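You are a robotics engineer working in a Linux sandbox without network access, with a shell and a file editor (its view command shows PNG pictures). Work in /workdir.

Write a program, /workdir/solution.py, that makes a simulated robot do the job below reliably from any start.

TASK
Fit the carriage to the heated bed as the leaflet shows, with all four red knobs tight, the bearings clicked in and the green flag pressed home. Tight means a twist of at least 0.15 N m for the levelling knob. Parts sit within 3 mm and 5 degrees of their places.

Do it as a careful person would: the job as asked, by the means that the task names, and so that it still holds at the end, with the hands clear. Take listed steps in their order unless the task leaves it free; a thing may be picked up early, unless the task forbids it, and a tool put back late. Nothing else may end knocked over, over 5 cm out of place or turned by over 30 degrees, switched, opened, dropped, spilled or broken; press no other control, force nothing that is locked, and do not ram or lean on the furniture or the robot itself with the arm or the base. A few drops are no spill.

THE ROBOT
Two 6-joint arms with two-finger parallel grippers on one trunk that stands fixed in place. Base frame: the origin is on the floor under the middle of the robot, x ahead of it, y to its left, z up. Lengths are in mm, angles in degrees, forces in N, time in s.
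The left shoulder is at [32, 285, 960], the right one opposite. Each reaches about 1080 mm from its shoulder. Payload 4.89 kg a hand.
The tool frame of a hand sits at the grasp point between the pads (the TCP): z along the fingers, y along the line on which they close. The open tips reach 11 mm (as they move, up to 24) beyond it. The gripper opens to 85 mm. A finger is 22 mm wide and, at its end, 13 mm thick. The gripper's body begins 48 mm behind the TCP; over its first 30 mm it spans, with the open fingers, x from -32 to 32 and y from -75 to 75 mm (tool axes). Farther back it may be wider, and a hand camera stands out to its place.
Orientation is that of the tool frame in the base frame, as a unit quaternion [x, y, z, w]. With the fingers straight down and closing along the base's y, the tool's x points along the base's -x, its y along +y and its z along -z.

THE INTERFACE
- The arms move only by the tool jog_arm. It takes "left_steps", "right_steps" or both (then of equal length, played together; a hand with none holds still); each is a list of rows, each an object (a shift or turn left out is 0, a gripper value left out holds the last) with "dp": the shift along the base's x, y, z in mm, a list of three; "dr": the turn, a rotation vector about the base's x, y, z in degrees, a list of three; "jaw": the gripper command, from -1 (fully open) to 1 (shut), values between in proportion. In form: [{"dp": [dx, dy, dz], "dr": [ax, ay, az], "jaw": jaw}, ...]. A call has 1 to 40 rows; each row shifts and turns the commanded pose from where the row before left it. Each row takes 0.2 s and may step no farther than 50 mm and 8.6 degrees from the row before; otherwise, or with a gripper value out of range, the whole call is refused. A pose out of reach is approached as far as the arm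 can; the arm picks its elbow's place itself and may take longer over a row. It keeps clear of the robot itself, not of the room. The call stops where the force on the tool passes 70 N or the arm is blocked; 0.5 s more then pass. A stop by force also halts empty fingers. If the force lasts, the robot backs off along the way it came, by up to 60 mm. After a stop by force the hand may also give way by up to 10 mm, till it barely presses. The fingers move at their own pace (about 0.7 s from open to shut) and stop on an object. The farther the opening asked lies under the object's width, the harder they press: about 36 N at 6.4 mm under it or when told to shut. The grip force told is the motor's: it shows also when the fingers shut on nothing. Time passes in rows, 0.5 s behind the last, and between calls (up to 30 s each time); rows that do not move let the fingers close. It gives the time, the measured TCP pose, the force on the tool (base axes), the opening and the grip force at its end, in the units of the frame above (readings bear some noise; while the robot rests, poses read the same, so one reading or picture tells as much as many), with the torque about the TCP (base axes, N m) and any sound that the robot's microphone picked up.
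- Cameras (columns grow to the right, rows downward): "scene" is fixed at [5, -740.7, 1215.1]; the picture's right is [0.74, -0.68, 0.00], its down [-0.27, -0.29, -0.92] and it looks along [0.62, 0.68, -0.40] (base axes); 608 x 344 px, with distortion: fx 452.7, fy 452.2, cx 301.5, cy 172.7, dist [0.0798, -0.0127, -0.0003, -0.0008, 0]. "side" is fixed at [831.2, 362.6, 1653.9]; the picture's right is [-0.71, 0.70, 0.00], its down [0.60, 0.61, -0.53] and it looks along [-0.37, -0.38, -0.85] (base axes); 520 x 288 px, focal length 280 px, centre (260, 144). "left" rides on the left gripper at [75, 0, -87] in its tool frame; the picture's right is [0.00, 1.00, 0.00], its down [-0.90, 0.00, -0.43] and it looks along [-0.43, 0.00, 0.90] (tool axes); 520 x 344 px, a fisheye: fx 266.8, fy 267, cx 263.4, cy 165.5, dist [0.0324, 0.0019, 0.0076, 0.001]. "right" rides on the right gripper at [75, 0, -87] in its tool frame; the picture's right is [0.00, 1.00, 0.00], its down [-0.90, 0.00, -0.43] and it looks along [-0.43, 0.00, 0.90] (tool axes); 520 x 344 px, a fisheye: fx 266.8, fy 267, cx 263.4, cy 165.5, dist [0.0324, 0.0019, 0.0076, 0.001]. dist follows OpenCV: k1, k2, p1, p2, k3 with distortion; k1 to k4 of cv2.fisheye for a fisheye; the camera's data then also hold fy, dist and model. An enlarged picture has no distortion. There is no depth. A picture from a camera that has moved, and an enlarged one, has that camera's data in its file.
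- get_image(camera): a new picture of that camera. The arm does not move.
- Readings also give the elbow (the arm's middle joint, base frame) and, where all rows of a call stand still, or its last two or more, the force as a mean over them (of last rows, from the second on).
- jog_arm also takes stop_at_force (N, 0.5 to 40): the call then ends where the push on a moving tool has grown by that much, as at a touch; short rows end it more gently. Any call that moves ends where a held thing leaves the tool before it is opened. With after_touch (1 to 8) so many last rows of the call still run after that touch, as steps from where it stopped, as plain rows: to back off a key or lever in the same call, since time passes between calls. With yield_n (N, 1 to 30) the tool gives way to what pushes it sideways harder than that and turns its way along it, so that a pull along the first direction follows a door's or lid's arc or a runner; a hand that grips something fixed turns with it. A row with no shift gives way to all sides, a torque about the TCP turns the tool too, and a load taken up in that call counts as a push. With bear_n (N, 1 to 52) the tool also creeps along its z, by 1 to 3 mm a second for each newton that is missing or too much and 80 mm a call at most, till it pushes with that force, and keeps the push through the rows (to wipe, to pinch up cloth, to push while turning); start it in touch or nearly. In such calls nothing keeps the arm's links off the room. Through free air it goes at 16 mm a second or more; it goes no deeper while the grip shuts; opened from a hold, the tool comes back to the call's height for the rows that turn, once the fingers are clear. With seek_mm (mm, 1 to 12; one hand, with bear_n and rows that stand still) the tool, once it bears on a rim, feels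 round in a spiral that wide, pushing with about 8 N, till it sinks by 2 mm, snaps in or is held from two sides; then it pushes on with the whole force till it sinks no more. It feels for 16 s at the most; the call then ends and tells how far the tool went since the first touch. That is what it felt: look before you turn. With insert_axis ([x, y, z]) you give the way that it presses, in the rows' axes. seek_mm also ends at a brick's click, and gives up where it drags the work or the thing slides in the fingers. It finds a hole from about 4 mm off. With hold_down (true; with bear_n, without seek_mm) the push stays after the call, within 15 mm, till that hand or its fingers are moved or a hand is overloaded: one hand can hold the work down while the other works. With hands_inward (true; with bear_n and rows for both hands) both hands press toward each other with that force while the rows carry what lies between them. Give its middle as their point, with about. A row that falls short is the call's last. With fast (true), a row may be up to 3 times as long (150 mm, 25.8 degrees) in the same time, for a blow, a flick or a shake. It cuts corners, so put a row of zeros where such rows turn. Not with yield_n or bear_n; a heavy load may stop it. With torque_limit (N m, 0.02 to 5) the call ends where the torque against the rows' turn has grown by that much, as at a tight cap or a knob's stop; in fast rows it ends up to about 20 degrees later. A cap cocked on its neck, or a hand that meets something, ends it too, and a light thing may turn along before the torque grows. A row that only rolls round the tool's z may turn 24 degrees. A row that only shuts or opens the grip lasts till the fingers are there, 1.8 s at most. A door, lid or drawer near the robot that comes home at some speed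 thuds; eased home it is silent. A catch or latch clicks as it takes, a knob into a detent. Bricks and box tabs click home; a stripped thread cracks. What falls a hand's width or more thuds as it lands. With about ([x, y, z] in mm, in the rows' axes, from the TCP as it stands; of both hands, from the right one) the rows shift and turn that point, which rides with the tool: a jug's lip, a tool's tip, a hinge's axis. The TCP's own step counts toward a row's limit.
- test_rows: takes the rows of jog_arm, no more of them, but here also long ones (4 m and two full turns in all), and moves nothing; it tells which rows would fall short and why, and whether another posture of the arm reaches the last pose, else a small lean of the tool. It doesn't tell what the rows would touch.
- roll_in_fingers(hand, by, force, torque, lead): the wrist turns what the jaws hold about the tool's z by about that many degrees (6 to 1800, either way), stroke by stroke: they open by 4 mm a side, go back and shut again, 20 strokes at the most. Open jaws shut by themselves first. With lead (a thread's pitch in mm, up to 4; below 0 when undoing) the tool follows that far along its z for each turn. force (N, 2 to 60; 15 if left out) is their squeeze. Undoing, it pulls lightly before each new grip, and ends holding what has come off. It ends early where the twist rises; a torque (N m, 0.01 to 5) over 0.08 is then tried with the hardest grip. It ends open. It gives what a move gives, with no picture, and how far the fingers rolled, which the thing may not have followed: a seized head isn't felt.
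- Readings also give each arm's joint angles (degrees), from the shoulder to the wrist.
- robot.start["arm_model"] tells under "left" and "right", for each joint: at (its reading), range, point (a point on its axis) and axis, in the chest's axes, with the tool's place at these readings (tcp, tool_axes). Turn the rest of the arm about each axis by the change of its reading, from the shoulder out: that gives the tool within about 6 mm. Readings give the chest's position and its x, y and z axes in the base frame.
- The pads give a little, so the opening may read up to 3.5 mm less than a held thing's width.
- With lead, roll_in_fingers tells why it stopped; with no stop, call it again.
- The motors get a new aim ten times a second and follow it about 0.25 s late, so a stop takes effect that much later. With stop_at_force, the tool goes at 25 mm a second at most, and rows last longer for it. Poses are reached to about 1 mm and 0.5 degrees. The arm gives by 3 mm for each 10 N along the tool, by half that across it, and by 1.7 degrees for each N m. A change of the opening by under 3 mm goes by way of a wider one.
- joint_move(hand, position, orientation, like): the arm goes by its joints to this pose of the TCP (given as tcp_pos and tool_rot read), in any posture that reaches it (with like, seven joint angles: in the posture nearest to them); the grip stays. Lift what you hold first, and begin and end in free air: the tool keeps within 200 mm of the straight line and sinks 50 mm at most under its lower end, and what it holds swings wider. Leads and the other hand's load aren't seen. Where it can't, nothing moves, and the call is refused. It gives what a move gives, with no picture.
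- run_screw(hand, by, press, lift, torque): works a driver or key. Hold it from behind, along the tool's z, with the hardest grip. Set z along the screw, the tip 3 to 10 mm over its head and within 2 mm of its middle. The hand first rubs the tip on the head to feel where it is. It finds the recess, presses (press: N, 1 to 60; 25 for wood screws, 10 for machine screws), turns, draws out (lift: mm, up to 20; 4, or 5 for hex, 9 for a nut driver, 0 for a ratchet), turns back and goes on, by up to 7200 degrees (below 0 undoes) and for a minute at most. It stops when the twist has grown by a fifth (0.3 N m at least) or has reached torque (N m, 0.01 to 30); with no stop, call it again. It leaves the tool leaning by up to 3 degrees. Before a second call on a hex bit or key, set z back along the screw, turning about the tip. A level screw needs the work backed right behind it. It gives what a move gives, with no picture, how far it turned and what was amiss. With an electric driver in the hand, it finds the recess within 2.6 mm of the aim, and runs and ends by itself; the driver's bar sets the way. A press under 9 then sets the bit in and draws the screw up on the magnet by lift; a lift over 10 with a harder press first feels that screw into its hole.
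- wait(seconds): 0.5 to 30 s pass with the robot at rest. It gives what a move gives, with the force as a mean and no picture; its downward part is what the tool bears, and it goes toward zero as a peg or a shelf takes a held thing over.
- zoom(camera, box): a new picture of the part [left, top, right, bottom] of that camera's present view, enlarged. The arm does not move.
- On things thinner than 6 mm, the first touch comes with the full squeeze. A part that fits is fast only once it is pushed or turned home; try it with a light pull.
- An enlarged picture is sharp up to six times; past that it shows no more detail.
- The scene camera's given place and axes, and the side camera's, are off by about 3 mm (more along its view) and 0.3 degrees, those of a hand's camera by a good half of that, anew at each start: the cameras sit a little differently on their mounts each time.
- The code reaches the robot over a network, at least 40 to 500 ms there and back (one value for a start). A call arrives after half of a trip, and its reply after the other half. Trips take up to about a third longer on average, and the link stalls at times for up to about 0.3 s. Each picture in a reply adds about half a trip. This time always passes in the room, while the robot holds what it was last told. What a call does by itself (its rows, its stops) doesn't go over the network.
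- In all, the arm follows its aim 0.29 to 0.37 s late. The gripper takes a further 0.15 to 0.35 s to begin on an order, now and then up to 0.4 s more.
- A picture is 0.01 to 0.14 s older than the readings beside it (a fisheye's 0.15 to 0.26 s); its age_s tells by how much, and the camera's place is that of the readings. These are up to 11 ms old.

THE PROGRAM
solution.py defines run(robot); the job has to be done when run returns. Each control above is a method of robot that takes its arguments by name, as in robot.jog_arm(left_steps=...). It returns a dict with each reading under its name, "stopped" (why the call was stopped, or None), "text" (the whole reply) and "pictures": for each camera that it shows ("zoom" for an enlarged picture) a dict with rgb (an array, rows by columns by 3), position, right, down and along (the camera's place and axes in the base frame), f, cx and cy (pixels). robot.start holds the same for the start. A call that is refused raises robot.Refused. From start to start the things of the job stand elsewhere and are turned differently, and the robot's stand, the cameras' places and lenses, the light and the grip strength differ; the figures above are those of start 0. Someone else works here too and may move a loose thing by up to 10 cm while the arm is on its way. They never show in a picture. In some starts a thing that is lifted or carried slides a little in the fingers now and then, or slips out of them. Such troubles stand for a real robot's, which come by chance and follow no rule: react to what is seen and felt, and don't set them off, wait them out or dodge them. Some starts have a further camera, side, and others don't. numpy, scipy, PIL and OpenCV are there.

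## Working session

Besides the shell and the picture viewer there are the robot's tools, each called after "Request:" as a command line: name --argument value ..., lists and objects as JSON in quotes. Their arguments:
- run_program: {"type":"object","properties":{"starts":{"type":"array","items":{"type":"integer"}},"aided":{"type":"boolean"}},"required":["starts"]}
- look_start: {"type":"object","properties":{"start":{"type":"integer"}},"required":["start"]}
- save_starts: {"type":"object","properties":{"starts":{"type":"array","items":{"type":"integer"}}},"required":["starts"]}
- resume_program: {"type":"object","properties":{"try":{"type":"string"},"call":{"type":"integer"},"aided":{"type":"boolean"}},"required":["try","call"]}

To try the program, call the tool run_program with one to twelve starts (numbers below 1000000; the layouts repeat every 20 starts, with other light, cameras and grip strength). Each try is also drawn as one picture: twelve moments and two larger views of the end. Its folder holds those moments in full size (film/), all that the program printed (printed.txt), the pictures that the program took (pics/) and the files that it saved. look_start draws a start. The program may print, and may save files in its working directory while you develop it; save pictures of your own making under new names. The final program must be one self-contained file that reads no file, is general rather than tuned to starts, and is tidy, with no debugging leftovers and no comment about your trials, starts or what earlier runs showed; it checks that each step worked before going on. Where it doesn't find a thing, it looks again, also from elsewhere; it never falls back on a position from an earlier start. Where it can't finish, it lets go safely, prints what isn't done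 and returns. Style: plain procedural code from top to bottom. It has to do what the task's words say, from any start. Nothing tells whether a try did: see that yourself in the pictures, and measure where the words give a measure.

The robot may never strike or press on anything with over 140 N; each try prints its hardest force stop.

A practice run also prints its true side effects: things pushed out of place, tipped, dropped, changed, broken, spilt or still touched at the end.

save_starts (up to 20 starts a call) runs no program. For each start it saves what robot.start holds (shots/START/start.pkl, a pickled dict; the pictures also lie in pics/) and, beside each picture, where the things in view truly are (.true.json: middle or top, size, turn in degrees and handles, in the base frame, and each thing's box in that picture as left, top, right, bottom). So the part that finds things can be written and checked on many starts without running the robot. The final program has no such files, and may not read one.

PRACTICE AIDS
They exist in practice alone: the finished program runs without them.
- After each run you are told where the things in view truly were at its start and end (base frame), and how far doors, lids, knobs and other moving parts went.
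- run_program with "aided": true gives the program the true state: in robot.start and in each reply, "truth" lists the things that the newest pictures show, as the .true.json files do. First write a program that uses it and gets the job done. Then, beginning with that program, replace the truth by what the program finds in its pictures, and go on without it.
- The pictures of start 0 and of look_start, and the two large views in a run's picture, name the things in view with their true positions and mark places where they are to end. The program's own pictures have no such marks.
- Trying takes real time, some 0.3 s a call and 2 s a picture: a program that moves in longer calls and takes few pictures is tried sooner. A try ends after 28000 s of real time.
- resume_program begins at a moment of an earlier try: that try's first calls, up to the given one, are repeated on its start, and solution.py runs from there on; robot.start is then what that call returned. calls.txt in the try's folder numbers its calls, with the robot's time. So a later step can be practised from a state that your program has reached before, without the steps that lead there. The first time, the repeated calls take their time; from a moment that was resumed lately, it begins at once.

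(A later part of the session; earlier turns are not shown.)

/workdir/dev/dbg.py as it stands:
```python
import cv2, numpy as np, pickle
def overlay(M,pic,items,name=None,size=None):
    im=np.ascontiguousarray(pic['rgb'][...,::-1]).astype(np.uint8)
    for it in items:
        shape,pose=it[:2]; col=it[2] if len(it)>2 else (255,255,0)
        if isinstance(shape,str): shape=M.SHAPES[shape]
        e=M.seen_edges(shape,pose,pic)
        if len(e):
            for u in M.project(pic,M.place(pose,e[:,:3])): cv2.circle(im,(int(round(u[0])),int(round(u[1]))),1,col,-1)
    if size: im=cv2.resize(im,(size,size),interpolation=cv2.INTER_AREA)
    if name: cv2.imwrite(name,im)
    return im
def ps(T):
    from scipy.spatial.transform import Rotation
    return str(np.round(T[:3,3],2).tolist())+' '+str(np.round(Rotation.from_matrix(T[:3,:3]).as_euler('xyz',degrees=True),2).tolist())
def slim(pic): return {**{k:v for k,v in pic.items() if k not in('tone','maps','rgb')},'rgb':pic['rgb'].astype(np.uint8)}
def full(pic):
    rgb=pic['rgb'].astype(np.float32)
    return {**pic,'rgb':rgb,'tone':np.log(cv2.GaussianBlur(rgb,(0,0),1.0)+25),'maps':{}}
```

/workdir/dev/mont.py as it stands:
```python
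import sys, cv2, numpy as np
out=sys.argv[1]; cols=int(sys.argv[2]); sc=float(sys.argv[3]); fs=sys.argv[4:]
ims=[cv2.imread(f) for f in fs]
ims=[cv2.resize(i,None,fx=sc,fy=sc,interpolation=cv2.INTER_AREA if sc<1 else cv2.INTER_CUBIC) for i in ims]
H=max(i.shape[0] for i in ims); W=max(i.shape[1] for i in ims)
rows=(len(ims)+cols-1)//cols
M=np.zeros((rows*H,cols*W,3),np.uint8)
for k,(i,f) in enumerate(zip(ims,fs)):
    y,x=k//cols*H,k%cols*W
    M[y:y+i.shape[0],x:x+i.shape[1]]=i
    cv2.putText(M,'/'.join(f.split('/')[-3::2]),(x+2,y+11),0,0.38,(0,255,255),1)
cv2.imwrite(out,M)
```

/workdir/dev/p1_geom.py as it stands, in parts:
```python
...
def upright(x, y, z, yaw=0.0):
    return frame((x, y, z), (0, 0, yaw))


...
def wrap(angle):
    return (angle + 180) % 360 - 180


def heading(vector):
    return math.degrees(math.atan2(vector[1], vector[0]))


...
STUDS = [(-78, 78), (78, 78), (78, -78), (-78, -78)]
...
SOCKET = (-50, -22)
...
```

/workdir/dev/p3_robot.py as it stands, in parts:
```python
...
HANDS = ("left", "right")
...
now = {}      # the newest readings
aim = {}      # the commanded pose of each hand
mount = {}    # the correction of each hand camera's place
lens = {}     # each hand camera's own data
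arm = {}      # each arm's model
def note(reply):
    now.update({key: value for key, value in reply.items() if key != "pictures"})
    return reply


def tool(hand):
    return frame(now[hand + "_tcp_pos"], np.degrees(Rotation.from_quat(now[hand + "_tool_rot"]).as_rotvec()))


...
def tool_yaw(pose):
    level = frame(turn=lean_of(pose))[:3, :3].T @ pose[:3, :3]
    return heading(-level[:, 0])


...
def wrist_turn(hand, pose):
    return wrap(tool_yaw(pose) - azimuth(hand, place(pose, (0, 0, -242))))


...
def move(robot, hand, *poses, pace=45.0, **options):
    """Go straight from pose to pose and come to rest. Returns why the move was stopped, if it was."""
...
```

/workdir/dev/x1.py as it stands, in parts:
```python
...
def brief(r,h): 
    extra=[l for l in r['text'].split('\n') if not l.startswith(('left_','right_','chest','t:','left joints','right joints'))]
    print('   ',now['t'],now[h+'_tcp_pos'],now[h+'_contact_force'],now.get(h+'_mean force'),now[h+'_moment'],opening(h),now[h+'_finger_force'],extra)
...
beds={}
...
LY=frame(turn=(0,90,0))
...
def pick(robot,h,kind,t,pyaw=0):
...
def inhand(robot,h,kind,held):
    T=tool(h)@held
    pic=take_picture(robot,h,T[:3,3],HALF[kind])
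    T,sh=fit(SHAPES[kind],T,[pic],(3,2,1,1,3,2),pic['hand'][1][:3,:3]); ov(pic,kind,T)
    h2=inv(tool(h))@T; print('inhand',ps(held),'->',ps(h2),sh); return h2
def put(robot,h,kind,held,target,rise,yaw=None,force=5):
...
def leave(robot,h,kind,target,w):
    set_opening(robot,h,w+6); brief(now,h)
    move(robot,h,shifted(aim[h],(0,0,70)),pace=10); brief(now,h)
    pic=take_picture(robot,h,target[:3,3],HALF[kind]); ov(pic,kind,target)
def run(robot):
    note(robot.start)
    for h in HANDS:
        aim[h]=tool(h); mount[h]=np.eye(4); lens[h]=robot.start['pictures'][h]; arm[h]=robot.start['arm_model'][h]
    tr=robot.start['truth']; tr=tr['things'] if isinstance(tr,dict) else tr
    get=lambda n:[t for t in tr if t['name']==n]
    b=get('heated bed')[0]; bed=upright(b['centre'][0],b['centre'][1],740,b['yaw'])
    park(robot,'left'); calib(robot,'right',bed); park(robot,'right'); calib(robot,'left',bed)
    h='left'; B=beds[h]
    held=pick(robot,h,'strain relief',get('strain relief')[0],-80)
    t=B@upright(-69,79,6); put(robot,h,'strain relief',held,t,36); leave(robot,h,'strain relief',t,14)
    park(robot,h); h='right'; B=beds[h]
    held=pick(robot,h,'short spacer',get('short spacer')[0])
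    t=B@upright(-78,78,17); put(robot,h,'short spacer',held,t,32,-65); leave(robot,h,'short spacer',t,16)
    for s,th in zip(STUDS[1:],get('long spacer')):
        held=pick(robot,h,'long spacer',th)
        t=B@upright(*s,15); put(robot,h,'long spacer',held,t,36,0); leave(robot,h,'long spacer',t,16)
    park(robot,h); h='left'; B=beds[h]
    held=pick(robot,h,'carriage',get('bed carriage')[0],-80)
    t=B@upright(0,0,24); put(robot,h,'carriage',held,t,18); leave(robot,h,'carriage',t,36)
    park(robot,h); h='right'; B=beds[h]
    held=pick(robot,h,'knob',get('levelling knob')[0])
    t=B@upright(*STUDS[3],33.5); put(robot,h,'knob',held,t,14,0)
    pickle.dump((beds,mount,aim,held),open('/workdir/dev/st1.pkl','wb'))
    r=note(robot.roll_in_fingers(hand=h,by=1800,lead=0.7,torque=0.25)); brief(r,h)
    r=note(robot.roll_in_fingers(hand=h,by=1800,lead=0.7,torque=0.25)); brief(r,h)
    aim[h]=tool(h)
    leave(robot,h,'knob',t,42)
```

View /workdir/start0/pics/000_scene.png

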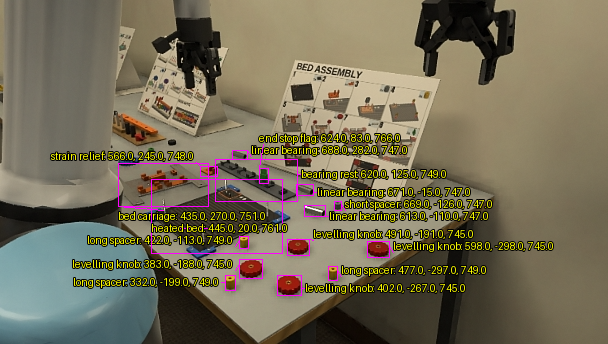

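```bash
cd /workdir && ls runs/008_start0 runs/008_start0/film && tail -30 runs/008_start0/calls.txt | cut -c1-220 && cat runs/008_start0/printed.txt | tail -40 | cut -c1-400
```

```text
runs/008_start0:
calls.txt
film
film.png
ov01.png
ov02.png
ov03.png
ov04.png
ov05.png
ov06.png
ov07.png
ov08.png
ov09.png
ov10.png
ov11.png
ov12.png
ov13.png
ov14.png
ov15.png
ov16.png
ov17.png
ov18.png
ov19.png
ov20.png
ov21.png
ov22.png
ov23.png
ov24.png
ov25.png
ov26.png
ov27.png
ov28.png
ov29.png
ov30.png
ov31.png
ov32.png
pics
printed.txt
solution.py

runs/008_start0/film:
00_0s.png
01_29s.png
02_47s.png
03_73s.png
04_96s.png
05_127s.png
06_153s.png
07_194s.png
08_229s.png
09_290s.png
10_342s.png
11_506s.png
173 319.2 s jog_arm
174 320.6 s jog_arm
175 322.0 s jog_arm
176 323.4 s jog_arm
177 324.9 s jog_arm
178 326.4 s jog_arm
179 327.8 s jog_arm
180 332.1 s jog_arm
181 333.9 s jog_arm
182 336.6 s jog_arm
183 336.8 s zoom
184 342.2 s jog_arm
185 344.2 s jog_arm
186 348.8 s jog_arm
187 349.0 s zoom
188 350.8 s jog_arm
189 353.6 s jog_arm
190 355.0 s jog_arm
191 357.0 s jog_arm
192 359.2 s jog_arm
193 359.4 s zoom
194 362.6 s jog_arm
195 362.8 s zoom
196 364.4 s jog_arm
197 367.2 s jog_arm
198 434.6 s roll_in_fingers
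199 501.2 s roll_in_fingers
200 503.1 s jog_arm
201 505.7 s jog_arm
202 505.9 s zoom
goal [366.2, -57.22, 772.54] [180.0, 0.0, 180.0] at [365.9, -57.4, 810.8] [-179.77, -0.23, 179.66]
    230.6 [366.4, -57.3, 806.6] [0.5, 0.6, 0.9] [-0.1, -0.27, -0.03] [-0.02, -0.04, 0.04] 16.1 35.9 ["stopped in row 6 (right hand): the force on the tool changed by as much as was asked; the commanded pose now lies on the row's line, as far along as the tool got"]
short by [ 0.2  -0.08 34.06]
    232.2 [365.7, -56.6, 806.6] [0.4, -0.4, -0.9] [0.29, 0.04, 0.0] [0.01, 0.04, 0.03] 22.2 0.1 []
    234.8 [365.7, -56.8, 876.8] [-0.1, 0.0, 0.0] [-0.24, -0.09, 0.0] [-0.01, 0.02, -0.03] 22.2 0.0 []
long spacer [477.33, -296.92, 748.64] [-0.0, -0.0, 11.0] 0.8667316436767578 0.8352941176470589
None
    256.4 [477.8, -297.1, 767.2] [0.2, -0.8, 0.8] [0.14, 0.1, 0.05] [0.0, -0.02, 0.01] 15.9 35.6 []
    258.6 [478.1, -297.6, 836.3] [0.0, 0.0, -0.8] [-0.51, 0.07, 0.18] [0.01, -0.01, -0.01] 15.9 36.3 []
inhand [0.32, 0.22, 18.57] [-179.97, 0.47, 169.11] -> [-0.59, -0.5, 18.64] [179.61, 2.06, 169.12] 0.9743589743589743
inhand [-0.59, -0.5, 18.64] [179.61, 2.06, 169.12] -> [-0.56, -0.41, 18.64] [179.99, 0.49, 169.12] 0.9743589743589743
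goal [367.03, 98.41, 773.32] [180.0, 0.0, 180.0] at [366.6, 98.7, 812.3] [179.89, 0.34, -179.89]
    279.4 [367.3, 98.3, 772.7] [-0.6, -0.5, 0.5] [-0.07, 0.12, -0.33] [-0.02, 0.01, 0.0] 15.9 36.5 ["stopped in row 29 (right hand): the force on the tool changed by as much as was asked; the commanded pose now lies on the row's line, as far along as the tool got"]
short by [ 0.27 -0.11 -0.62]
    281.2 [367.3, 98.3, 772.7] [0.1, 0.5, 0.7] [0.29, 0.02, 0.18] [-0.02, 0.02, 0.01] 22.2 0.2 []
    283.9 [368.4, 98.0, 842.9] [0.7, -0.6, -0.4] [-0.09, -0.03, 0.1] [0.02, 0.01, 0.04] 22.2 0.1 []
carriage [436.0, 268.36, 740.47] [0.0, -0.0, 174.99] 0.6989593505859375 0.9123134328358209
None
    310.4 [436.0, 267.9, 772.0] [-0.2, -0.4, 4.8] [-0.16, 0.14, 0.63] [0.02, 0.49, -0.09] 36.2 35.9 []
    312.7 [436.6, 269.3, 841.9] [-0.7, -0.4, -2.3] [-0.28, 0.04, -2.53] [-0.02, -0.03, 0.0] 36.2 35.3 []
inhand [0.54, -0.22, 31.52] [179.85, 0.33, -89.93] -> [0.17, 1.06, 31.41] [-179.73, 0.49, -89.86] 0.7924528301886793
inhand [0.17, 1.06, 31.41] [-179.73, 0.49, -89.86] -> [0.08, -1.33, 32.18] [179.96, 0.59, -89.98] 0.8188679245283019
goal [446.32, 19.85, 796.66] [179.36, 0.04, -179.86] at [445.8, 19.5, 818.0] [179.54, 0.12, -179.89]
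    332.1 [446.5, 20.5, 795.9] [0.8, 0.3, -2.0] [-0.78, 1.04, 1.79] [-0.01, 0.01, -0.03] 36.2 35.3 ["stopped in row 18 (left hand): the force on the tool changed by as much as was asked; the commanded pose now lies on the row's line, as far along as the tool got"]
short by [ 0.18  0.65 -0.76]
    333.9 [446.5, 20.5, 795.9] [0.1, -0.8, -0.1] [0.12, -0.09, -0.38] [0.0, 0.01, -0.01] 42.3 0.1 []
    336.6 [445.6, 20.8, 865.2] [-0.5, -0.4, -0.1] [-0.17, 0.11, 0.01] [0.0, -0.04, -0.02] 42.3 0.0 []
knob [383.84, -187.61, 745.14] [-0.0, -0.0, 18.11] 0.767715573310852 0.7588652482269503
None
    357.0 [383.8, -187.3, 762.8] [0.0, -0.1, 0.0] [0.0, -0.12, 0.16] [0.02, -0.03, -0.02] 39.8 35.8 []
    359.2 [383.4, -187.7, 833.1] [-0.2, -0.5, 0.1] [0.07, -0.25, 0.15] [0.03, 0.03, -0.03] 39.8 35.6 []
inhand [-0.11, -0.27, 17.66] [-179.96, 0.25, 162.01] -> [-0.4, 0.06, 17.62] [179.3, 2.86, 162.02] 0.8333333333333334
inhand [-0.4, 0.06, 17.62] [179.3, 2.86, 162.02] -> [-0.53, -0.33, 17.49] [179.47, 2.9, 162.04] 0.8823529411764706
goal [367.06, 98.31, 790.67] [180.0, 0.0, 180.0] at [367.3, 98.3, 807.1] [180.0, 0.0, -179.89]
    367.2 [366.8, 98.7, 795.1] [0.9, 0.5, -3.3] [0.17, 0.15, -0.28] [-0.02, -0.07, 0.03] 39.8 35.6 ["stopped in row 10 (right hand): the force on the tool changed by as much as was asked; the commanded pose now lies on the row's line, as far along as the tool got"]
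short by [-0.26  0.39  4.43]
    434.6 [366.3, 98.7, 794.9] [0.0, 0.8, -0.2] [-0.1, 0.04, 0.01] [0.02, 0.0, 0.0] 58.5 0.0 ['fingers rolled: 1000.0', 'strokes: 7']
    501.2 [367.3, 98.6, 794.9] [-0.3, 0.1, 0.0] [-0.08, -0.22, 0.16] [-0.01, -0.01, -0.03] 58.5 0.0 ['fingers rolled: 900.0', 'strokes: 6']
    503.1 [367.3, 98.6, 794.9] [-1.2, -0.4, -0.8] [-0.03, -0.1, -0.07] [-0.02, 0.03, -0.03] 48.5 0.1 []
    505.7 [366.5, 97.8, 863.7] [0.5, 0.8, 0.2] [-0.25, -0.39, -0.06] [-0.01, -0.03, 0.02] 48.5 0.1 []
```

```bash
cd /workdir && python3 - <<'E'
import json
d=json.load(open('shots/0/pics/000_scene.true.json')) if __import__('os').path.exists('shots/0/pics/000_scene.true.json') else None
import glob
print(glob.glob('shots/0/*'),glob.glob('shots/0/*/*'))
t=d['things'] if isinstance(d,dict) else d
for x in t: print({k:v for k,v in x.items() if k!='box'})
E
python3 - <<'E'
import re
s=open('/workdir/dev/x1.py').read()
head=s[:s.index('def run(robot):')]
open('/workdir/dev/x1h.py','w').write(head)
E
cat > dev/x3.py <<'E'
def run(robot):
    note(robot.start)
    st=pickle.load(open('/workdir/shots/0/start.pkl','rb'))
    b,m,a,held=pickle.load(open('/workdir/dev/st1.pkl','rb'))
    beds.update(b); mount.update(m); aim.update(a)
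    for h in HANDS: lens[h]=st['pictures'][h]; arm[h]=st['arm_model'][h]
    h='right'; B=beds[h]; aim[h]=tool(h)
    print(robot.start['text'])
    wt=wrist_turn(h,tool(h)); print('wrist',wt)
    total=0
    for stroke in range(12):
        n=int((wrist_turn(h,tool(h))+150)//24) if stroke==0 else 12
        y0=tool_yaw(tool(h))
        r=note(robot.jog_arm(right_steps=[{'dr':[0,0,-24],'dp':[0,0,-0.7*24/360]}]*n+[{}]*2,torque_limit=0.15)); brief(r,h)
        print('stroke',stroke,n,tool_yaw(tool(h)),now['right_joint angles'],now.get('truth') and [t for t in now['truth'] if 'knob' in t['name']][:1])
        if r['stopped']: break
        total+=n*24
        r=note(robot.jog_arm(right_steps=[{'jaw':1-48/42.5}]+[{'dr':[0,0,24]}]*12+[{},{'jaw':1},{}])); brief(r,h)
    print('total',total)
    for k in range(14):
        r=note(robot.jog_arm(right_steps=[{'dr':[0,0,-2]},{},{},{}])); brief(r,h); print(tool_yaw(tool(h)))
        if abs(now['right_moment'][2])>0.4: break
    print(r['text'])
    aim[h]=tool(h)
    t=B@upright(*STUDS[3],33.5)
    leave(robot,h,'knob',t,42)
    # bearing
    import json
    tr=json.load(open('/workdir/shots/0/pics/000_scene.true.json')); tr=tr['things'] if isinstance(tr,dict) else tr
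    get=lambda n:[t for t in tr if t['name']==n]
    bs=sorted(get('linear bearing'),key=lambda t:t['centre'][1])
    held=pick(robot,h,'bearing',bs[0])
    t=B@upright(0,-34,24+4.6+7.5)@LY
    yaw=heading(B[:3,0]); 
    ax=(tool(h)@held)[:3,2]; off=wrap(2*(heading(ax)-tool_yaw(tool(h))))/2
    G=put(robot,h,'bearing',held,t,16,yaw-off,5)
    for k in range(16):
        r=note(robot.jog_arm(right_steps=[{'dp':[0,0,-1.5]},{},{},{}])); brief(r,h); print('left',tool(h)[2,3]-G[2,3])
        if now['right_mean force'][2]>45: break
    aim[h]=tool(h); move(robot,h,aim[h])
    inhand(robot,h,'bearing',held)
    r=note(robot.jog_arm(right_steps=[{'dp':[0,0,12]},{},{},{}])); brief(r,h); aim[h]=tool(h)
    leave(robot,h,'bearing',t,15)
    # flag
    f=get('end stop flag')[0]
    held=pick(robot,h,'flag',f)
    t=B@upright(*SOCKET,28)
    if abs(wrist_turn(h,t@inv(held)))>100: t=t@upright(0,0,0,180)
    G=put(robot,h,'flag',held,t,14,None,5)
    for k in range(16):
        r=note(robot.jog_arm(right_steps=[{'dp':[0,0,-1.5]},{},{},{}])); brief(r,h); print('left',tool(h)[2,3]-G[2,3])
        if now['right_mean force'][2]>45: break
    inhand(robot,h,'flag',held)
    r=note(robot.jog_arm(right_steps=[{'dp':[0,0,12]},{},{},{}])); brief(r,h); aim[h]=tool(h)
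    leave(robot,h,'flag',t,10)
E
cat dev/p1_geom.py dev/p2_fit.py dev/p3_robot.py dev/x1h.py dev/x3.py > solution.py
```

```text
['shots/0/start.pkl', 'shots/0/pics'] ['shots/0/pics/000_scene.png', 'shots/0/pics/000_left.json', 'shots/0/pics/000_left.png', 'shots/0/pics/000_side.true.json', 'shots/0/pics/000_scene.json', 'shots/0/pics/000_scene.true.json', 'shots/0/pics/000_right.true.json', 'shots/0/pics/000_right.png', 'shots/0/pics/000_left.true.json', 'shots/0/pics/000_side.json', 'shots/0/pics/000_right.json', 'shots/0/pics/000_side.png']
{'name': 'strain relief', 'centre': [566.0, 245.0, 748.0], 'size': [42.0, 26.0, 16.0], 'yaw': -90.0, 'tilt': 0, 'foot_top_z': [740.0, 756.0]}
{'name': 'short spacer', 'centre': [669.0, -126.0, 747.0], 'size': [16.0, 16.0, 14.0], 'yaw': -117.0, 'tilt': 0, 'foot_top_z': [740.0, 754.0]}
{'name': 'long spacer', 'centre': [332.0, -199.0, 749.0], 'size': [16.0, 16.0, 18.0], 'yaw': 62.0, 'tilt': 0, 'foot_top_z': [740.0, 758.0]}
{'name': 'long spacer', 'centre': [422.0, -113.0, 749.0], 'size': [16.0, 16.0, 18.0], 'yaw': 120.0, 'tilt': 0, 'foot_top_z': [740.0, 758.0]}
{'name': 'long spacer', 'centre': [477.0, -297.0, 749.0], 'size': [16.0, 16.0, 18.0], 'yaw': 11.0, 'tilt': 0, 'foot_top_z': [740.0, 758.0]}
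{'name': 'bed carriage', 'centre': [435.0, 270.0, 751.0], 'size': [180.0, 178.0, 22.0], 'yaw': 175.0, 'tilt': 0, 'foot_top_z': [740.0, 762.0]}
{'name': 'linear bearing', 'centre': [688.0, 282.0, 747.0], 'size': [45.0, 15.0, 15.0], 'yaw': -78.0, 'tilt': 0, 'foot_top_z': [740.0, 755.0]}
{'name': 'linear bearing', 'centre': [613.0, -110.0, 747.0], 'size': [45.0, 15.0, 15.0], 'yaw': 106.0, 'tilt': 0, 'foot_top_z': [740.0, 755.0]}
{'name': 'linear bearing', 'centre': [671.0, -15.0, 747.0], 'size': [45.0, 15.0, 15.0], 'yaw': -84.0, 'tilt': 0, 'foot_top_z': [740.0, 755.0]}
{'name': 'levelling knob', 'centre': [383.0, -188.0, 745.0], 'size': [40.0, 40.0, 11.0], 'yaw': 18.0, 'tilt': 0, 'foot_top_z': [740.0, 751.0]}
{'name': 'levelling knob', 'centre': [402.0, -267.0, 745.0], 'size': [40.0, 40.0, 11.0], 'yaw': 31.0, 'tilt': 0, 'foot_top_z': [740.0, 751.0]}
{'name': 'levelling knob', 'centre': [491.0, -191.0, 745.0], 'size': [40.0, 40.0, 11.0], 'yaw': 167.0, 'tilt': 0, 'foot_top_z': [740.0, 751.0]}
{'name': 'levelling knob', 'centre': [598.0, -298.0, 745.0], 'size': [40.0, 40.0, 11.0], 'yaw': -42.0, 'tilt': 0, 'foot_top_z': [740.0, 751.0]}
{'name': 'end stop flag', 'centre': [624.0, 83.0, 766.0], 'size': [10.0, 18.0, 36.0], 'yaw': -165.0, 'tilt': 0, 'foot_top_z': [748.0, 784.0]}
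{'name': 'bearing rest', 'centre': [620.0, 125.0, 749.0], 'size': [290.0, 44.0, 18.0], 'yaw': -90.0, 'tilt': 0, 'foot_top_z': [740.0, 758.0]}
{'name': 'heated bed', 'centre': [445.0, 20.0, 761.0], 'size': [200.0, 200.0, 42.0], 'yaw': -90.0, 'tilt': 0, 'foot_top_z': [740.0, 782.0]}
```

Request:
resume_program --try "008_start0" --call 197 --aided true

```text
start 0: the program ran to its end; ended at 643 s after 126 calls; force stops 0; side effects: none; picture: runs/010_start0/film.png
truly, at the start (base frame, mm): strain relief middle [566.0, 245.0, 748.0], turned -90.0 degrees; short spacer middle [669.0, -126.0, 747.0], turned -117.0 degrees; long spacer middle [332.0, -199.0, 749.0], turned 62.0 degrees; long spacer middle [422.0, -113.0, 749.0], turned 120.0 degrees; long spacer middle [477.0, -297.0, 749.0], turned 11.0 degrees; bed carriage middle [435.0, 270.0, 751.0], turned 175.0 degrees; linear bearing middle [688.0, 282.0, 747.0], turned -78.0 degrees; linear bearing middle [613.0, -110.0, 747.0], turned 106.0 degrees; linear bearing middle [671.0, -15.0, 747.0], turned -84.0 degrees; levelling knob middle [383.0, -188.0, 745.0], turned 18.0 degrees; levelling knob middle [402.0, -267.0, 745.0], turned 31.0 degrees; levelling knob middle [491.0, -191.0, 745.0], turned 167.0 degrees; levelling knob middle [598.0, -298.0, 745.0], turned -42.0 degrees; end stop flag middle [624.0, 83.0, 766.0], turned -165.0 degrees; bearing rest middle [620.0, 125.0, 749.0], turned -90.0 degrees; heated bed middle [445.0, 20.0, 761.0], turned -90.0 degrees
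truly, at the end (base frame, mm): strain relief middle [525.0, 89.0, 754.0], turned -93.0 degrees; short spacer middle [704.0, -67.0, 747.0], turned -124.0 degrees; long spacer middle [523.0, -58.0, 755.0], turned 48.0 degrees; long spacer middle [368.0, -57.0, 755.0], turned 90.0 degrees; long spacer middle [367.0, 98.0, 755.0], turned -10.0 degrees; bed carriage middle [445.0, 20.0, 775.0], turned -90.0 degrees; linear bearing middle [688.0, 282.0, 747.0], turned -78.0 degrees; linear bearing middle [411.0, 20.0, 777.0], turned 90.0 degrees; linear bearing middle [671.0, -15.0, 747.0], turned -84.0 degrees; levelling knob middle [383.0, -188.0, 745.0], turned 18.0 degrees; levelling knob middle [402.0, -267.0, 745.0], turned 31.0 degrees; levelling knob middle [491.0, -191.0, 745.0], turned 167.0 degrees; levelling knob middle [598.0, -298.0, 745.0], turned -42.0 degrees; end stop flag middle [424.0, 70.0, 787.0], turned -90.0 degrees; heated bed middle [445.0, 21.0, 761.0], turned -90.0 degrees; bearing rest middle [620.0, 126.0, 749.0], turned -90.0 degrees
, as far along as the tool got"]
short by [0.66 0.36 5.72]
    611.1 [423.7, 71.2, 808.2] [0.7, 0.9, 3.6] [0.06, 0.18, 3.17] [-0.01, 0.0, 0.0] 9.6 35.9 []
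left 5.018684817481244
    612.7 [423.5, 71.1, 807.9] [1.2, 1.3, 5.1] [0.55, 0.93, 6.0] [0.0, -0.04, 0.0] 9.6 36.0 []
left 4.718684817481176
    614.3 [423.5, 71.1, 806.9] [0.4, 0.5, 6.5] [0.78, 0.94, 7.47] [0.03, -0.03, 0.01] 9.6 35.3 []
left 3.7186848174811757
    615.9 [423.3, 71.0, 806.0] [1.4, 0.5, 9.2] [0.33, 0.66, 9.23] [0.01, -0.01, -0.01] 9.6 35.6 []
left 2.8186848174811985
    617.5 [423.3, 71.0, 805.7] [-0.3, -0.3, 10.7] [-0.28, 0.31, 10.6] [-0.01, -0.04, 0.0] 9.6 35.7 []
left 2.518684817481244
    619.2 [423.2, 71.3, 803.8] [-0.2, 1.1, 8.1] [0.21, 0.44, 8.4] [0.01, -0.01, -0.02] 9.6 35.8 []
left 0.618684817481153
    620.8 [423.2, 71.3, 803.4] [1.2, -0.4, 10.7] [-0.13, 0.08, 10.68] [-0.05, 0.03, 0.02] 9.6 35.9 ['heard: snap']
left 0.21868481748117574
    622.4 [423.5, 71.4, 802.9] [-0.2, 0.0, 14.8] [-0.77, -0.45, 15.0] [-0.07, 0.05, -0.04] 9.6 35.8 []
left -0.28131518251882426
    624.0 [423.5, 71.4, 802.8] [-0.7, -1.0, 18.2] [-1.27, -1.56, 17.85] [-0.08, 0.1, 0.01] 9.6 36.4 []
left -0.381315182518847
    625.6 [423.6, 71.4, 802.7] [-2.9, -1.4, 19.8] [-1.47, -1.72, 20.03] [-0.1, 0.14, 0.01] 9.6 35.7 []
left -0.48131518251875605
    627.3 [423.7, 71.6, 802.6] [-1.3, -2.6, 24.9] [-2.18, -2.49, 24.53] [-0.18, 0.19, -0.03] 9.6 35.8 []
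left -0.5813151825187788
    628.9 [423.7, 71.7, 802.4] [-1.9, -3.5, 27.0] [-2.6, -2.73, 26.87] [-0.19, 0.2, -0.03] 9.6 35.6 []
left -0.7813151825188243
    630.5 [424.3, 71.4, 801.9] [-1.0, -0.9, 27.8] [-3.26, -1.52, 28.68] [-0.17, 0.25, 0.01] 9.6 36.0 []
left -1.2813151825188243
    632.1 [424.4, 71.5, 801.6] [-1.5, -2.2, 29.8] [-1.3, -1.77, 30.31] [-0.16, 0.26, -0.01] 9.6 35.6 []
left -1.5813151825187788
    633.8 [424.6, 71.6, 800.8] [-2.2, -2.1, 32.9] [-1.88, -2.41, 32.11] [-0.17, 0.22, -0.02] 9.6 36.0 []
left -2.381315182518847
    635.4 [424.8, 71.6, 800.5] [-3.0, -2.9, 35.1] [-3.19, -3.12, 35.45] [-0.21, 0.18, 0.0] 9.6 35.9 []
left -2.6813151825188015
inhand [0.45, 0.85, 35.38] [179.32, -0.37, -89.93] -> [-0.35, 0.07, 35.34] [179.23, -0.25, -90.79] 0.5698924731182796
    637.4 [424.5, 71.3, 800.9] [2.2, 2.6, 8.3] [1.66, 2.07, 8.91] [0.01, 0.02, 0.02] 9.6 35.9 []
    639.8 [424.5, 71.3, 800.4] [0.9, 0.1, -0.2] [-0.05, -0.06, 0.8] [-0.02, 0.04, -0.01] 16.1 0.1 []
    642.5 [422.5, 70.1, 866.7] [0.1, -0.5, -1.4] [-0.6, 0.07, 0.01] [0.02, 0.0, 0.02] 16.1 0.0 []
```

```bash
cd /workdir && head -110 runs/010_start0/printed.txt | cut -c1-330
```

```text
t: 360.2
left_tcp_pos: [377.9, 640.4, 1060.6]
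left_tool_rot: [0.001, 1.0, -0.003, 0.003]
left_contact_force: [-0.7, 0.1, 0.6]
left_mean force: [0.38, 0.01, -0.2]
left_moment: [0.01, -0.02, 0.0]
left_grip_width: 42.4
left_finger_force: 0.1
left_joint angles: [-55.2, -17.0, 0.0, 116.4, 99.3, 89.6, -55.4]
left_elbow: [-3.2, 317.8, 1366.6]
right_tcp_pos: [365.3, 99.2, 821.2]
right_tool_rot: [-0.004, 1.0, 0.0, 0.003]
right_contact_force: [0.2, -0.3, -0.1]
right_mean force: [0.31, -0.13, 0.01]
right_moment: [-0.04, 0.03, 0.01]
right_grip_width: 0.0
right_finger_force: 28.3
right_joint angles: [46.7, 28.5, 0.0, 105.1, 133.8, 90.2, 46.2]
right_elbow: [194.3, -267.1, 1333.4]
right joints allow a turn about the tool's z of: [120.0, -220.0]
chest position: [0.0, -0.1, 960.1]
chest axes: [[1.0, 0.0, 0.0], [0.0, 1.0, 0.0], [0.0, 0.0, 1.0]]
wrist -46.33354648959465
    362.2 [365.3, 99.2, 822.3] [-0.2, 0.2, 1.0] [-0.26, -0.23, 0.23] [-0.03, 0.01, 0.01] 0.0 29.1 []
stroke 0 4 -95.42950331448272 [46.7, 28.5, 0.0, 104.7, 133.0, 90.2, 142.2] [{'name': 'levelling knob', 'centre': [383.0, -188.0, 745.0], 'size': [40.0, 40.0, 11.0], 'yaw': 18.0, 'tilt': 0, 'foot_top_z': [740.0, 751.0]}]
    368.0 [365.8, 99.9, 822.0] [0.3, -0.7, 1.1] [0.07, 0.13, 0.21] [0.02, 0.0, 0.0] 0.0 29.0 []
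    371.7 [365.0, 99.1, 821.0] [-0.3, -0.2, -0.4] [-0.19, 0.24, 0.17] [-0.03, 0.01, -0.02] 0.0 28.9 []
stroke 1 12 -95.5913246342485 [46.7, 28.6, 0.0, 104.9, 133.3, 90.0, 142.3] [{'name': 'levelling knob', 'centre': [383.0, -188.0, 745.0], 'size': [40.0, 40.0, 11.0], 'yaw': 18.0, 'tilt': 0, 'foot_top_z': [740.0, 751.0]}]
    377.5 [365.2, 99.6, 822.0] [-0.5, -0.4, 0.1] [0.17, 0.09, -0.05] [0.01, 0.01, -0.01] 0.0 27.8 []
    381.1 [365.1, 99.6, 821.6] [-0.4, -0.4, 0.1] [0.07, -0.02, -0.12] [-0.01, 0.01, 0.03] 0.0 27.0 []
stroke 2 12 -95.67623755833588 [46.7, 28.5, 0.0, 105.1, 133.6, 90.1, 142.4] [{'name': 'levelling knob', 'centre': [383.0, -188.0, 745.0], 'size': [40.0, 40.0, 11.0], 'yaw': 18.0, 'tilt': 0, 'foot_top_z': [740.0, 751.0]}]
    386.8 [365.2, 99.7, 821.7] [0.0, 0.3, 0.3] [-0.06, 0.14, 0.15] [-0.01, 0.0, -0.04] 0.0 28.7 []
    390.4 [365.2, 99.7, 821.7] [0.0, 0.0, 0.1] [0.38, -0.12, 0.02] [0.0, -0.02, -0.01] 0.0 29.4 []
stroke 3 12 -95.42950331448272 [46.7, 28.6, 0.0, 104.7, 133.1, 90.0, 142.2] [{'name': 'levelling knob', 'centre': [383.0, -188.0, 745.0], 'size': [40.0, 40.0, 11.0], 'yaw': 18.0, 'tilt': 0, 'foot_top_z': [740.0, 751.0]}]
    396.2 [366.0, 99.0, 822.0] [0.0, 0.0, 0.2] [0.09, 0.06, 0.0] [-0.01, 0.0, 0.0] 0.0 26.8 []
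    399.8 [365.7, 98.7, 822.2] [-0.4, -0.7, -0.8] [0.44, 0.04, -0.19] [0.02, -0.01, 0.0] 0.0 26.0 []
stroke 4 12 -95.42950331448273 [46.7, 28.5, 0.0, 104.8, 133.1, 90.1, 142.1] [{'name': 'levelling knob', 'centre': [383.0, -188.0, 745.0], 'size': [40.0, 40.0, 11.0], 'yaw': 18.0, 'tilt': 0, 'foot_top_z': [740.0, 751.0]}]
    405.7 [365.2, 99.2, 821.4] [-0.3, -0.3, 0.6] [-0.01, -0.07, -0.05] [-0.03, -0.04, 0.04] 0.0 29.0 []
    409.3 [365.3, 99.6, 821.8] [0.2, -0.4, -0.3] [0.1, -0.09, -0.16] [-0.01, 0.0, 0.01] 0.0 29.3 []
stroke 5 12 -95.51431326531213 [46.7, 28.6, 0.0, 104.7, 133.0, 89.9, 142.2] [{'name': 'levelling knob', 'centre': [383.0, -188.0, 745.0], 'size': [40.0, 40.0, 11.0], 'yaw': 18.0, 'tilt': 0, 'foot_top_z': [740.0, 751.0]}]
    414.9 [364.9, 99.3, 821.8] [-0.7, -0.4, 0.1] [0.24, -0.01, -0.06] [-0.01, -0.02, -0.05] 0.0 29.1 []
    418.6 [365.3, 98.5, 821.9] [-0.7, -0.6, -0.1] [0.05, -0.09, -0.15] [0.02, -0.01, -0.01] 0.0 29.3 []
stroke 6 12 -95.59132463424851 [46.6, 28.5, 0.0, 105.0, 133.3, 90.0, 142.3] [{'name': 'levelling knob', 'centre': [383.0, -188.0, 745.0], 'size': [40.0, 40.0, 11.0], 'yaw': 18.0, 'tilt': 0, 'foot_top_z': [740.0, 751.0]}]
    424.2 [365.8, 98.9, 821.8] [0.1, -0.3, -0.7] [-0.19, -0.09, -0.13] [0.03, 0.0, 0.0] 0.0 28.5 []
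    427.8 [365.2, 99.3, 821.8] [-1.3, -0.5, -0.1] [0.11, -0.03, 0.16] [-0.02, -0.01, -0.02] 0.0 28.7 []
stroke 7 12 -95.5913246342485 [46.7, 28.6, 0.0, 104.6, 132.9, 90.1, 142.4] [{'name': 'levelling knob', 'centre': [383.0, -188.0, 745.0], 'size': [40.0, 40.0, 11.0], 'yaw': 18.0, 'tilt': 0, 'foot_top_z': [740.0, 751.0]}]
    433.9 [365.1, 99.6, 822.6] [0.0, -0.3, -0.1] [-0.14, 0.09, 0.04] [-0.04, 0.01, 0.03] 0.0 29.0 []
    437.5 [365.0, 99.4, 821.5] [0.0, -0.4, 0.3] [-0.02, -0.09, -0.18] [0.0, -0.02, 0.0] 0.0 29.2 []
stroke 8 12 -95.59132463424851 [46.7, 28.6, 0.0, 104.7, 132.9, 90.0, 142.3] [{'name': 'levelling knob', 'centre': [383.0, -188.0, 745.0], 'size': [40.0, 40.0, 11.0], 'yaw': 18.0, 'tilt': 0, 'foot_top_z': [740.0, 751.0]}]
    443.1 [365.0, 99.3, 821.5] [-0.6, -0.5, 0.5] [0.16, -0.08, 0.05] [0.04, 0.02, 0.01] 0.0 24.1 []
    446.7 [365.1, 99.3, 822.5] [0.1, 1.0, -0.8] [0.04, 0.12, -0.53] [-0.02, 0.0, -0.01] 0.0 23.6 []
stroke 9 12 -95.59132463424848 [46.8, 28.5, 0.0, 104.8, 133.2, 90.2, 142.4] [{'name': 'levelling knob', 'centre': [383.0, -188.0, 745.0], 'size': [40.0, 40.0, 11.0], 'yaw': 18.0, 'tilt': 0, 'foot_top_z': [740.0, 751.0]}]
    452.3 [365.5, 99.2, 822.6] [-0.8, 0.3, -0.3] [-0.05, 0.17, -0.06] [0.0, -0.02, 0.02] 0.0 29.0 []
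    455.9 [365.8, 99.3, 822.1] [0.4, 0.3, 0.4] [-0.13, 0.16, -0.14] [-0.03, -0.01, 0.0] 0.0 29.4 []
stroke 10 12 -95.67623755833591 [46.7, 28.5, 0.0, 105.0, 133.6, 90.1, 142.4] [{'name': 'levelling knob', 'centre': [383.0, -188.0, 745.0], 'size': [40.0, 40.0, 11.0], 'yaw': 18.0, 'tilt': 0, 'foot_top_z': [740.0, 751.0]}]
    462.0 [365.6, 99.4, 821.0] [0.7, 0.0, 0.5] [0.18, 0.08, 0.22] [0.0, -0.01, -0.01] 0.0 23.4 []
    465.6 [364.8, 99.1, 822.4] [0.0, 0.6, -0.9] [0.04, -0.15, 0.16] [0.03, 0.02, 0.01] 0.0 24.0 []
stroke 11 12 -95.42950331448272 [46.7, 28.5, 0.0, 104.8, 133.0, 90.1, 142.2] [{'name': 'levelling knob', 'centre': [383.0, -188.0, 745.0], 'size': [40.0, 40.0, 11.0], 'yaw': 18.0, 'tilt': 0, 'foot_top_z': [740.0, 751.0]}]
    471.4 [364.6, 99.0, 821.5] [-0.2, -0.7, 0.1] [-0.04, 0.07, -0.11] [0.05, -0.02, 0.0] 0.0 29.0 []
total 3264
    473.1 [364.6, 99.0, 821.5] [0.6, 0.1, -0.2] [-0.01, -0.27, 0.39] [0.01, -0.06, -0.01] 0.0 29.3 []
-169.67338637125292
    474.7 [365.3, 98.3, 821.4] [0.7, -0.6, -0.7] [-0.17, 0.29, -0.2] [-0.01, 0.02, -0.02] 0.0 29.2 []
-171.51027589740204
    476.3 [365.7, 99.4, 821.5] [-0.1, -0.1, 0.0] [0.33, -0.4, -0.01] [-0.01, 0.03, -0.02] 0.0 29.5 []
-173.69121563640093
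    477.9 [365.2, 98.3, 821.4] [-0.3, -1.3, 0.2] [-0.13, -0.14, 0.03] [0.02, 0.02, -0.02] 0.0 29.4 []
-175.5287262077074
    479.6 [364.8, 99.2, 821.5] [0.6, -1.5, 0.3] [0.15, 0.32, 0.01] [0.01, 0.01, 0.03] 0.0 29.2 []
-177.59393091102206
    481.2 [364.7, 99.2, 821.5] [-0.3, 0.3, -0.4] [-0.02, -0.07, -0.03] [-0.01, -0.01, -0.02] 0.0 29.1 []
-179.65622635423998
    482.8 [364.7, 99.2, 821.5] [0.4, 0.9, 1.2] [0.21, 0.11, 0.13] [0.03, 0.02, -0.02] 0.0 28.7 []
178.51039364336987
    484.4 [364.7, 99.2, 821.5] [1.2, 0.1, 0.7] [0.09, 0.07, 0.23] [0.01, -0.02, 0.0] 0.0 29.2 []
176.44879894688546
    486.0 [365.2, 99.8, 822.7] [0.1, 0.2, -0.2] [0.02, -0.02, 0.09] [0.03, 0.0, 0.0] 0.0 28.8 []
174.15505466395018
    487.6 [365.2, 99.8, 822.7] [-0.9, 0.6, -0.1] [0.15, -0.41, -0.26] [-0.02, 0.0, -0.03] 0.0 28.7 []
172.5471482231171
    489.3 [365.2, 99.8, 822.7] [-0.1, 0.0, -0.1] [-0.23, 0.21, -0.04] [-0.02, -0.01, -0.02] 0.0 28.8 []
170.48222865961705
    490.9 [365.2, 99.8, 822.7] [0.5, 0.6, 0.2] [0.14, 0.15, 0.06] [0.01, 0.0, 0.01] 0.0 29.3 []
168.2938173990004
    492.5 [365.2, 99.9, 822.7] [-0.6, 0.1, 0.1] [-0.31, 0.32, -0.05] [-0.02, 0.0, 0.01] 0.0 28.2 []
166.44643433929318
    494.1 [365.2, 99.9, 822.7] [0.4, 0.8, 0.5] [-0.36, -0.19, 0.04] [0.0, 0.0, 0.0] 0.0 29.1 []
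164.37163828776104
t: 494.1
left_tcp_pos: [377.9, 640.4, 1060.6]
left_tool_rot: [0.001, 1.0, -0.003, 0.003]
left_contact_force: [0.3, 0.7, -0.5]
left_mean force: [0.0, 0.16, 0.16]
left_moment: [0.0, -0.02, -0.01]
left_grip_width: 42.4
left_finger_force: 0.0
left_joint angles: [-55.2, -17.0, 0.0, 116.4, 99.3, 89.6, -55.4]
left_elbow: [-3.2, 317.8, 1366.6]
right_tcp_pos: [365.2, 99.9, 822.7]
right_tool_rot: [0.991, -0.136, -0.002, 0.0]
right_contact_force: [0.4, 0.8, 0.5]
right_mean force: [-0.36, -0.19, 0.04]
right_moment: [0.0, 0.0, 0.0]
right_grip_width: 0.0
right_finger_force: 29.1
right_joint angles: [46.7, 28.5, 0.0, 104.8, 133.1, 89.9, -117.7]
right_elbow: [196.0, -267.7, 1333.6]
right joints allow a turn about the tool's z of: [290.0, -50.0]
chest position: [0.0, -0.1, 960.1]
chest axes: [[1.0, 0.0, 0.0], [0.0, 1.0, 0.0], [0.0, 0.0, 1.0]]
```

View /workdir/runs/010_start0/film.png

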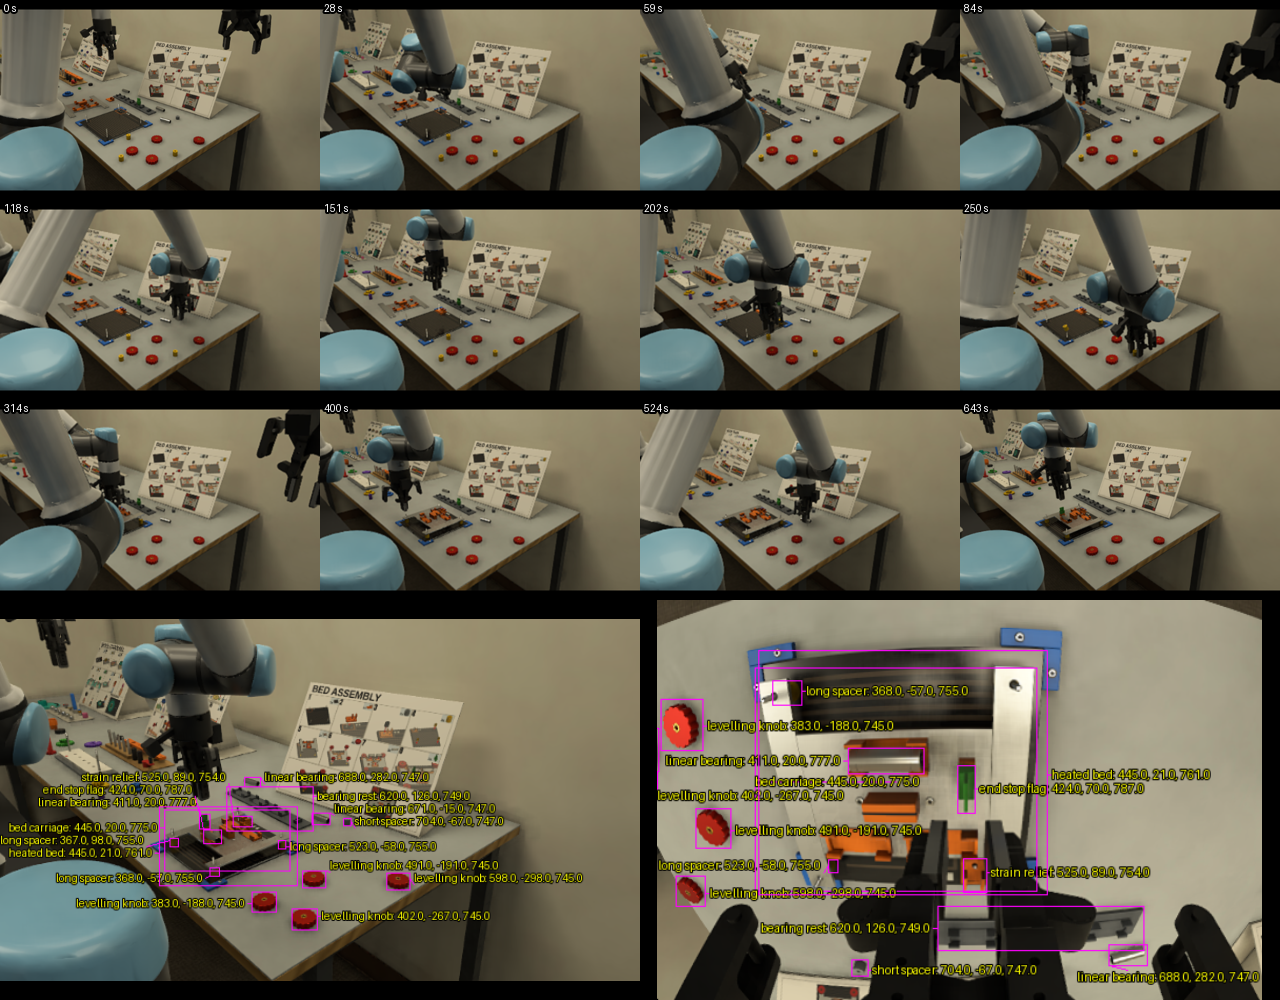

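```bash
cd /workdir && sed -n 111,170p runs/010_start0/printed.txt | cut -c1-260; ls runs/010_start0; python3 dev/mont.py /tmp/m.png 4 0.6 runs/010_start0/ov*.png
```

```text
    496.4 [365.2, 99.9, 822.7] [0.8, -1.2, -0.1] [0.01, 0.02, 0.17] [0.03, 0.0, 0.02] 48.2 0.1 []
    499.0 [365.2, 98.5, 892.0] [0.8, -0.4, -0.6] [-0.18, -0.05, -0.27] [0.0, 0.03, -0.03] 48.2 0.0 []
solution.py:592: UserWarning: Gimbal lock detected. Setting third angle to zero since it is not possible to uniquely determine all angles.
  held=pick(robot,h,'bearing',bs[0])
bearing [614.73, -109.78, 747.14] [-106.28, 90.0, 0.0] 0.5567924380302429 0.5073529411764706
None
    523.7 [615.0, -109.8, 765.9] [-0.2, 0.4, -0.7] [0.03, -0.07, 0.07] [0.01, 0.03, -0.01] 14.8 36.1 []
    525.9 [614.4, -110.1, 836.6] [0.1, -0.8, -0.9] [-0.08, 0.11, 0.06] [0.0, 0.0, -0.03] 14.8 35.9 []
inhand [0.16, -0.35, 18.76] [-124.79, -89.64, -55.39] -> [-0.36, 0.57, 19.32] [-169.85, -88.31, -10.06] 0.7543859649122807
inhand [-0.36, 0.57, 19.32] [-169.85, -88.31, -10.06] -> [-0.5, 0.76, 20.05] [-169.4, -88.4, -10.72] 0.8348623853211009
goal [410.86, 20.49, 795.78] [180.0, 0.0, 90.11] at [410.8, 20.9, 814.1] [-179.51, 0.16, 90.16]
    543.2 [410.7, 20.4, 795.8] [0.2, -0.2, 0.8] [0.26, -0.13, -0.15] [-0.04, -0.02, -0.01] 14.8 36.0 ['heard: snap', "stopped in row 15 (right hand): the force on the tool changed by as much as was asked; the commanded pose now lies on the row's line, as far a
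short by [-0.16 -0.09  0.02]
    544.8 [410.8, 20.5, 795.8] [-0.6, -0.7, 2.9] [-0.61, -0.45, 2.43] [0.01, 0.0, 0.01] 14.8 35.7 []
left 0.024186160785689026
    546.4 [410.8, 20.8, 795.8] [-1.2, -4.8, 8.1] [-1.41, -5.52, 8.07] [-0.04, 0.03, -0.04] 14.8 35.6 []
left 0.024186160785689026
    548.0 [410.9, 20.8, 795.8] [-2.1, -3.0, 10.1] [-1.63, -2.16, 10.26] [-0.02, 0.05, -0.02] 14.8 35.8 []
left 0.024186160785689026
    549.6 [410.9, 20.8, 795.8] [-3.0, -3.4, 15.3] [-3.09, -3.25, 15.03] [-0.03, 0.05, -0.05] 14.8 35.5 []
left 0.024186160785689026
    551.3 [411.0, 20.9, 795.8] [-3.7, -4.4, 18.5] [-3.39, -3.62, 17.55] [-0.09, 0.08, -0.02] 14.8 35.7 []
left 0.024186160785689026
    552.9 [411.0, 20.9, 795.8] [-4.4, -5.1, 22.5] [-4.74, -4.84, 22.46] [-0.1, 0.1, 0.01] 14.8 35.7 []
left 0.024186160785689026
    554.5 [411.1, 20.8, 795.7] [-3.5, -1.6, 24.8] [-3.47, -2.82, 24.42] [-0.07, 0.08, -0.02] 14.8 36.5 []
left -0.07581383921422002
    556.3 [411.3, 21.0, 794.3] [-3.4, -2.2, 25.9] [-3.28, -2.73, 25.67] [-0.06, 0.11, -0.01] 14.8 35.9 []
left -1.475813839214311
    558.0 [411.4, 21.0, 794.1] [-4.0, -3.4, 28.5] [-3.7, -3.81, 28.74] [-0.06, 0.05, 0.0] 14.8 35.6 []
left -1.6758138392142428
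    559.6 [411.4, 21.1, 794.0] [-5.0, -8.3, 33.5] [-4.99, -8.36, 31.93] [-0.12, 0.06, 0.0] 14.8 35.5 []
left -1.7758138392142655
    561.2 [411.5, 21.1, 794.0] [-7.2, -7.8, 36.8] [-6.96, -8.2, 36.88] [-0.12, 0.09, 0.02] 14.8 35.7 []
left -1.7758138392142655
    562.8 [411.6, 21.1, 794.0] [-8.4, -8.9, 39.3] [-8.03, -8.07, 39.32] [-0.16, 0.16, 0.03] 14.8 35.9 []
left -1.7758138392142655
    564.5 [411.7, 21.2, 793.9] [-6.4, -11.1, 42.6] [-7.06, -11.1, 42.33] [-0.14, 0.14, 0.03] 14.8 36.0 []
left -1.8758138392142882
    566.1 [411.7, 21.2, 793.9] [-7.9, -12.1, 46.5] [-7.57, -11.74, 46.88] [-0.23, 0.14, 0.03] 14.8 36.1 []
left -1.8758138392142882
inhand [-0.36, 0.57, 19.32] [-169.85, -88.31, -10.06] -> [-1.22, 0.84, 19.33] [-20.45, -89.15, -159.76] 0.8454545454545455
    569.5 [411.8, 21.2, 793.9] [0.4, -3.5, 16.4] [0.13, -3.52, 17.48] [-0.08, -0.04, 0.02] 14.8 35.6 []
    571.7 [411.7, 21.1, 794.0] [-0.2, -0.4, 0.7] [-0.02, -0.08, 0.04] [-0.03, 0.0, -0.01] 21.7 0.1 ['heard: pop']
    574.4 [410.1, 21.0, 856.7] [0.5, 0.4, -0.7] [0.04, 0.0, 0.14] [-0.02, 0.0, 0.02] 21.7 0.1 []
flag [624.57, 83.36, 747.64] [0.0, 0.0, -165.26] 0.6150079369544983 0.9387755102040817
None
    589.5 [624.0, 83.4, 783.0] [-0.3, -0.3, -0.5] [-0.11, -0.26, 0.0] [-0.01, -0.01, 0.03] 9.6 36.1 []
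    591.8 [623.5, 82.4, 851.7] [0.4, 0.8, -0.2] [0.21, -0.28, 0.35] [0.01, -0.02, 0.0] 9.6 35.6 []
inhand [-0.25, 0.69, 35.36] [-179.89, -0.23, -89.95] -> [0.45, 0.85, 35.38] [179.32, -0.37, -89.93] 0.7982456140350878
inhand [0.45, 0.85, 35.38] [179.32, -0.37, -89.93] -> [0.71, -0.4, 35.5] [178.3, -0.11, -90.24] 0.8017241379310345
goal [423.24, 70.44, 803.18] [-179.95, 1.72, 179.78] at [422.9, 70.2, 820.4] [-179.77, 1.95, 179.77]
    609.4 [423.9, 70.8, 808.9] [-0.7, -0.2, 1.2] [-0.09, -0.02, -0.13] [-0.01, 0.03, 0.04] 9.6 35.6 ["stopped in row 12 (right hand): the force on the tool changed by as much as was asked; the commanded pose now lies on the row's line, as far along as the tool
short by [0.66 0.36 5.72]
    611.1 [423.7, 71.2, 808.2] [0.7, 0.9, 3.6] [0.06, 0.18, 3.17] [-0.01, 0.0, 0.0] 9.6 35.9 []
left 5.018684817481244
    612.7 [423.5, 71.1, 807.9] [1.2, 1.3, 5.1] [0.55, 0.93, 6.0] [0.0, -0.04, 0.0] 9.6 36.0 []
left 4.718684817481176
    614.3 [423.5, 71.1, 806.9] [0.4, 0.5, 6.5] [0.78, 0.94, 7.47] [0.03, -0.03, 0.01] 9.6 35.3 []
left 3.7186848174811757
calls.txt
film
film.png
ov01.png
ov02.png
ov03.png
ov04.png
ov05.png
ov06.png
ov07.png
ov08.png
ov09.png
ov10.png
ov11.png
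pics
printed.txt
solution.py
```

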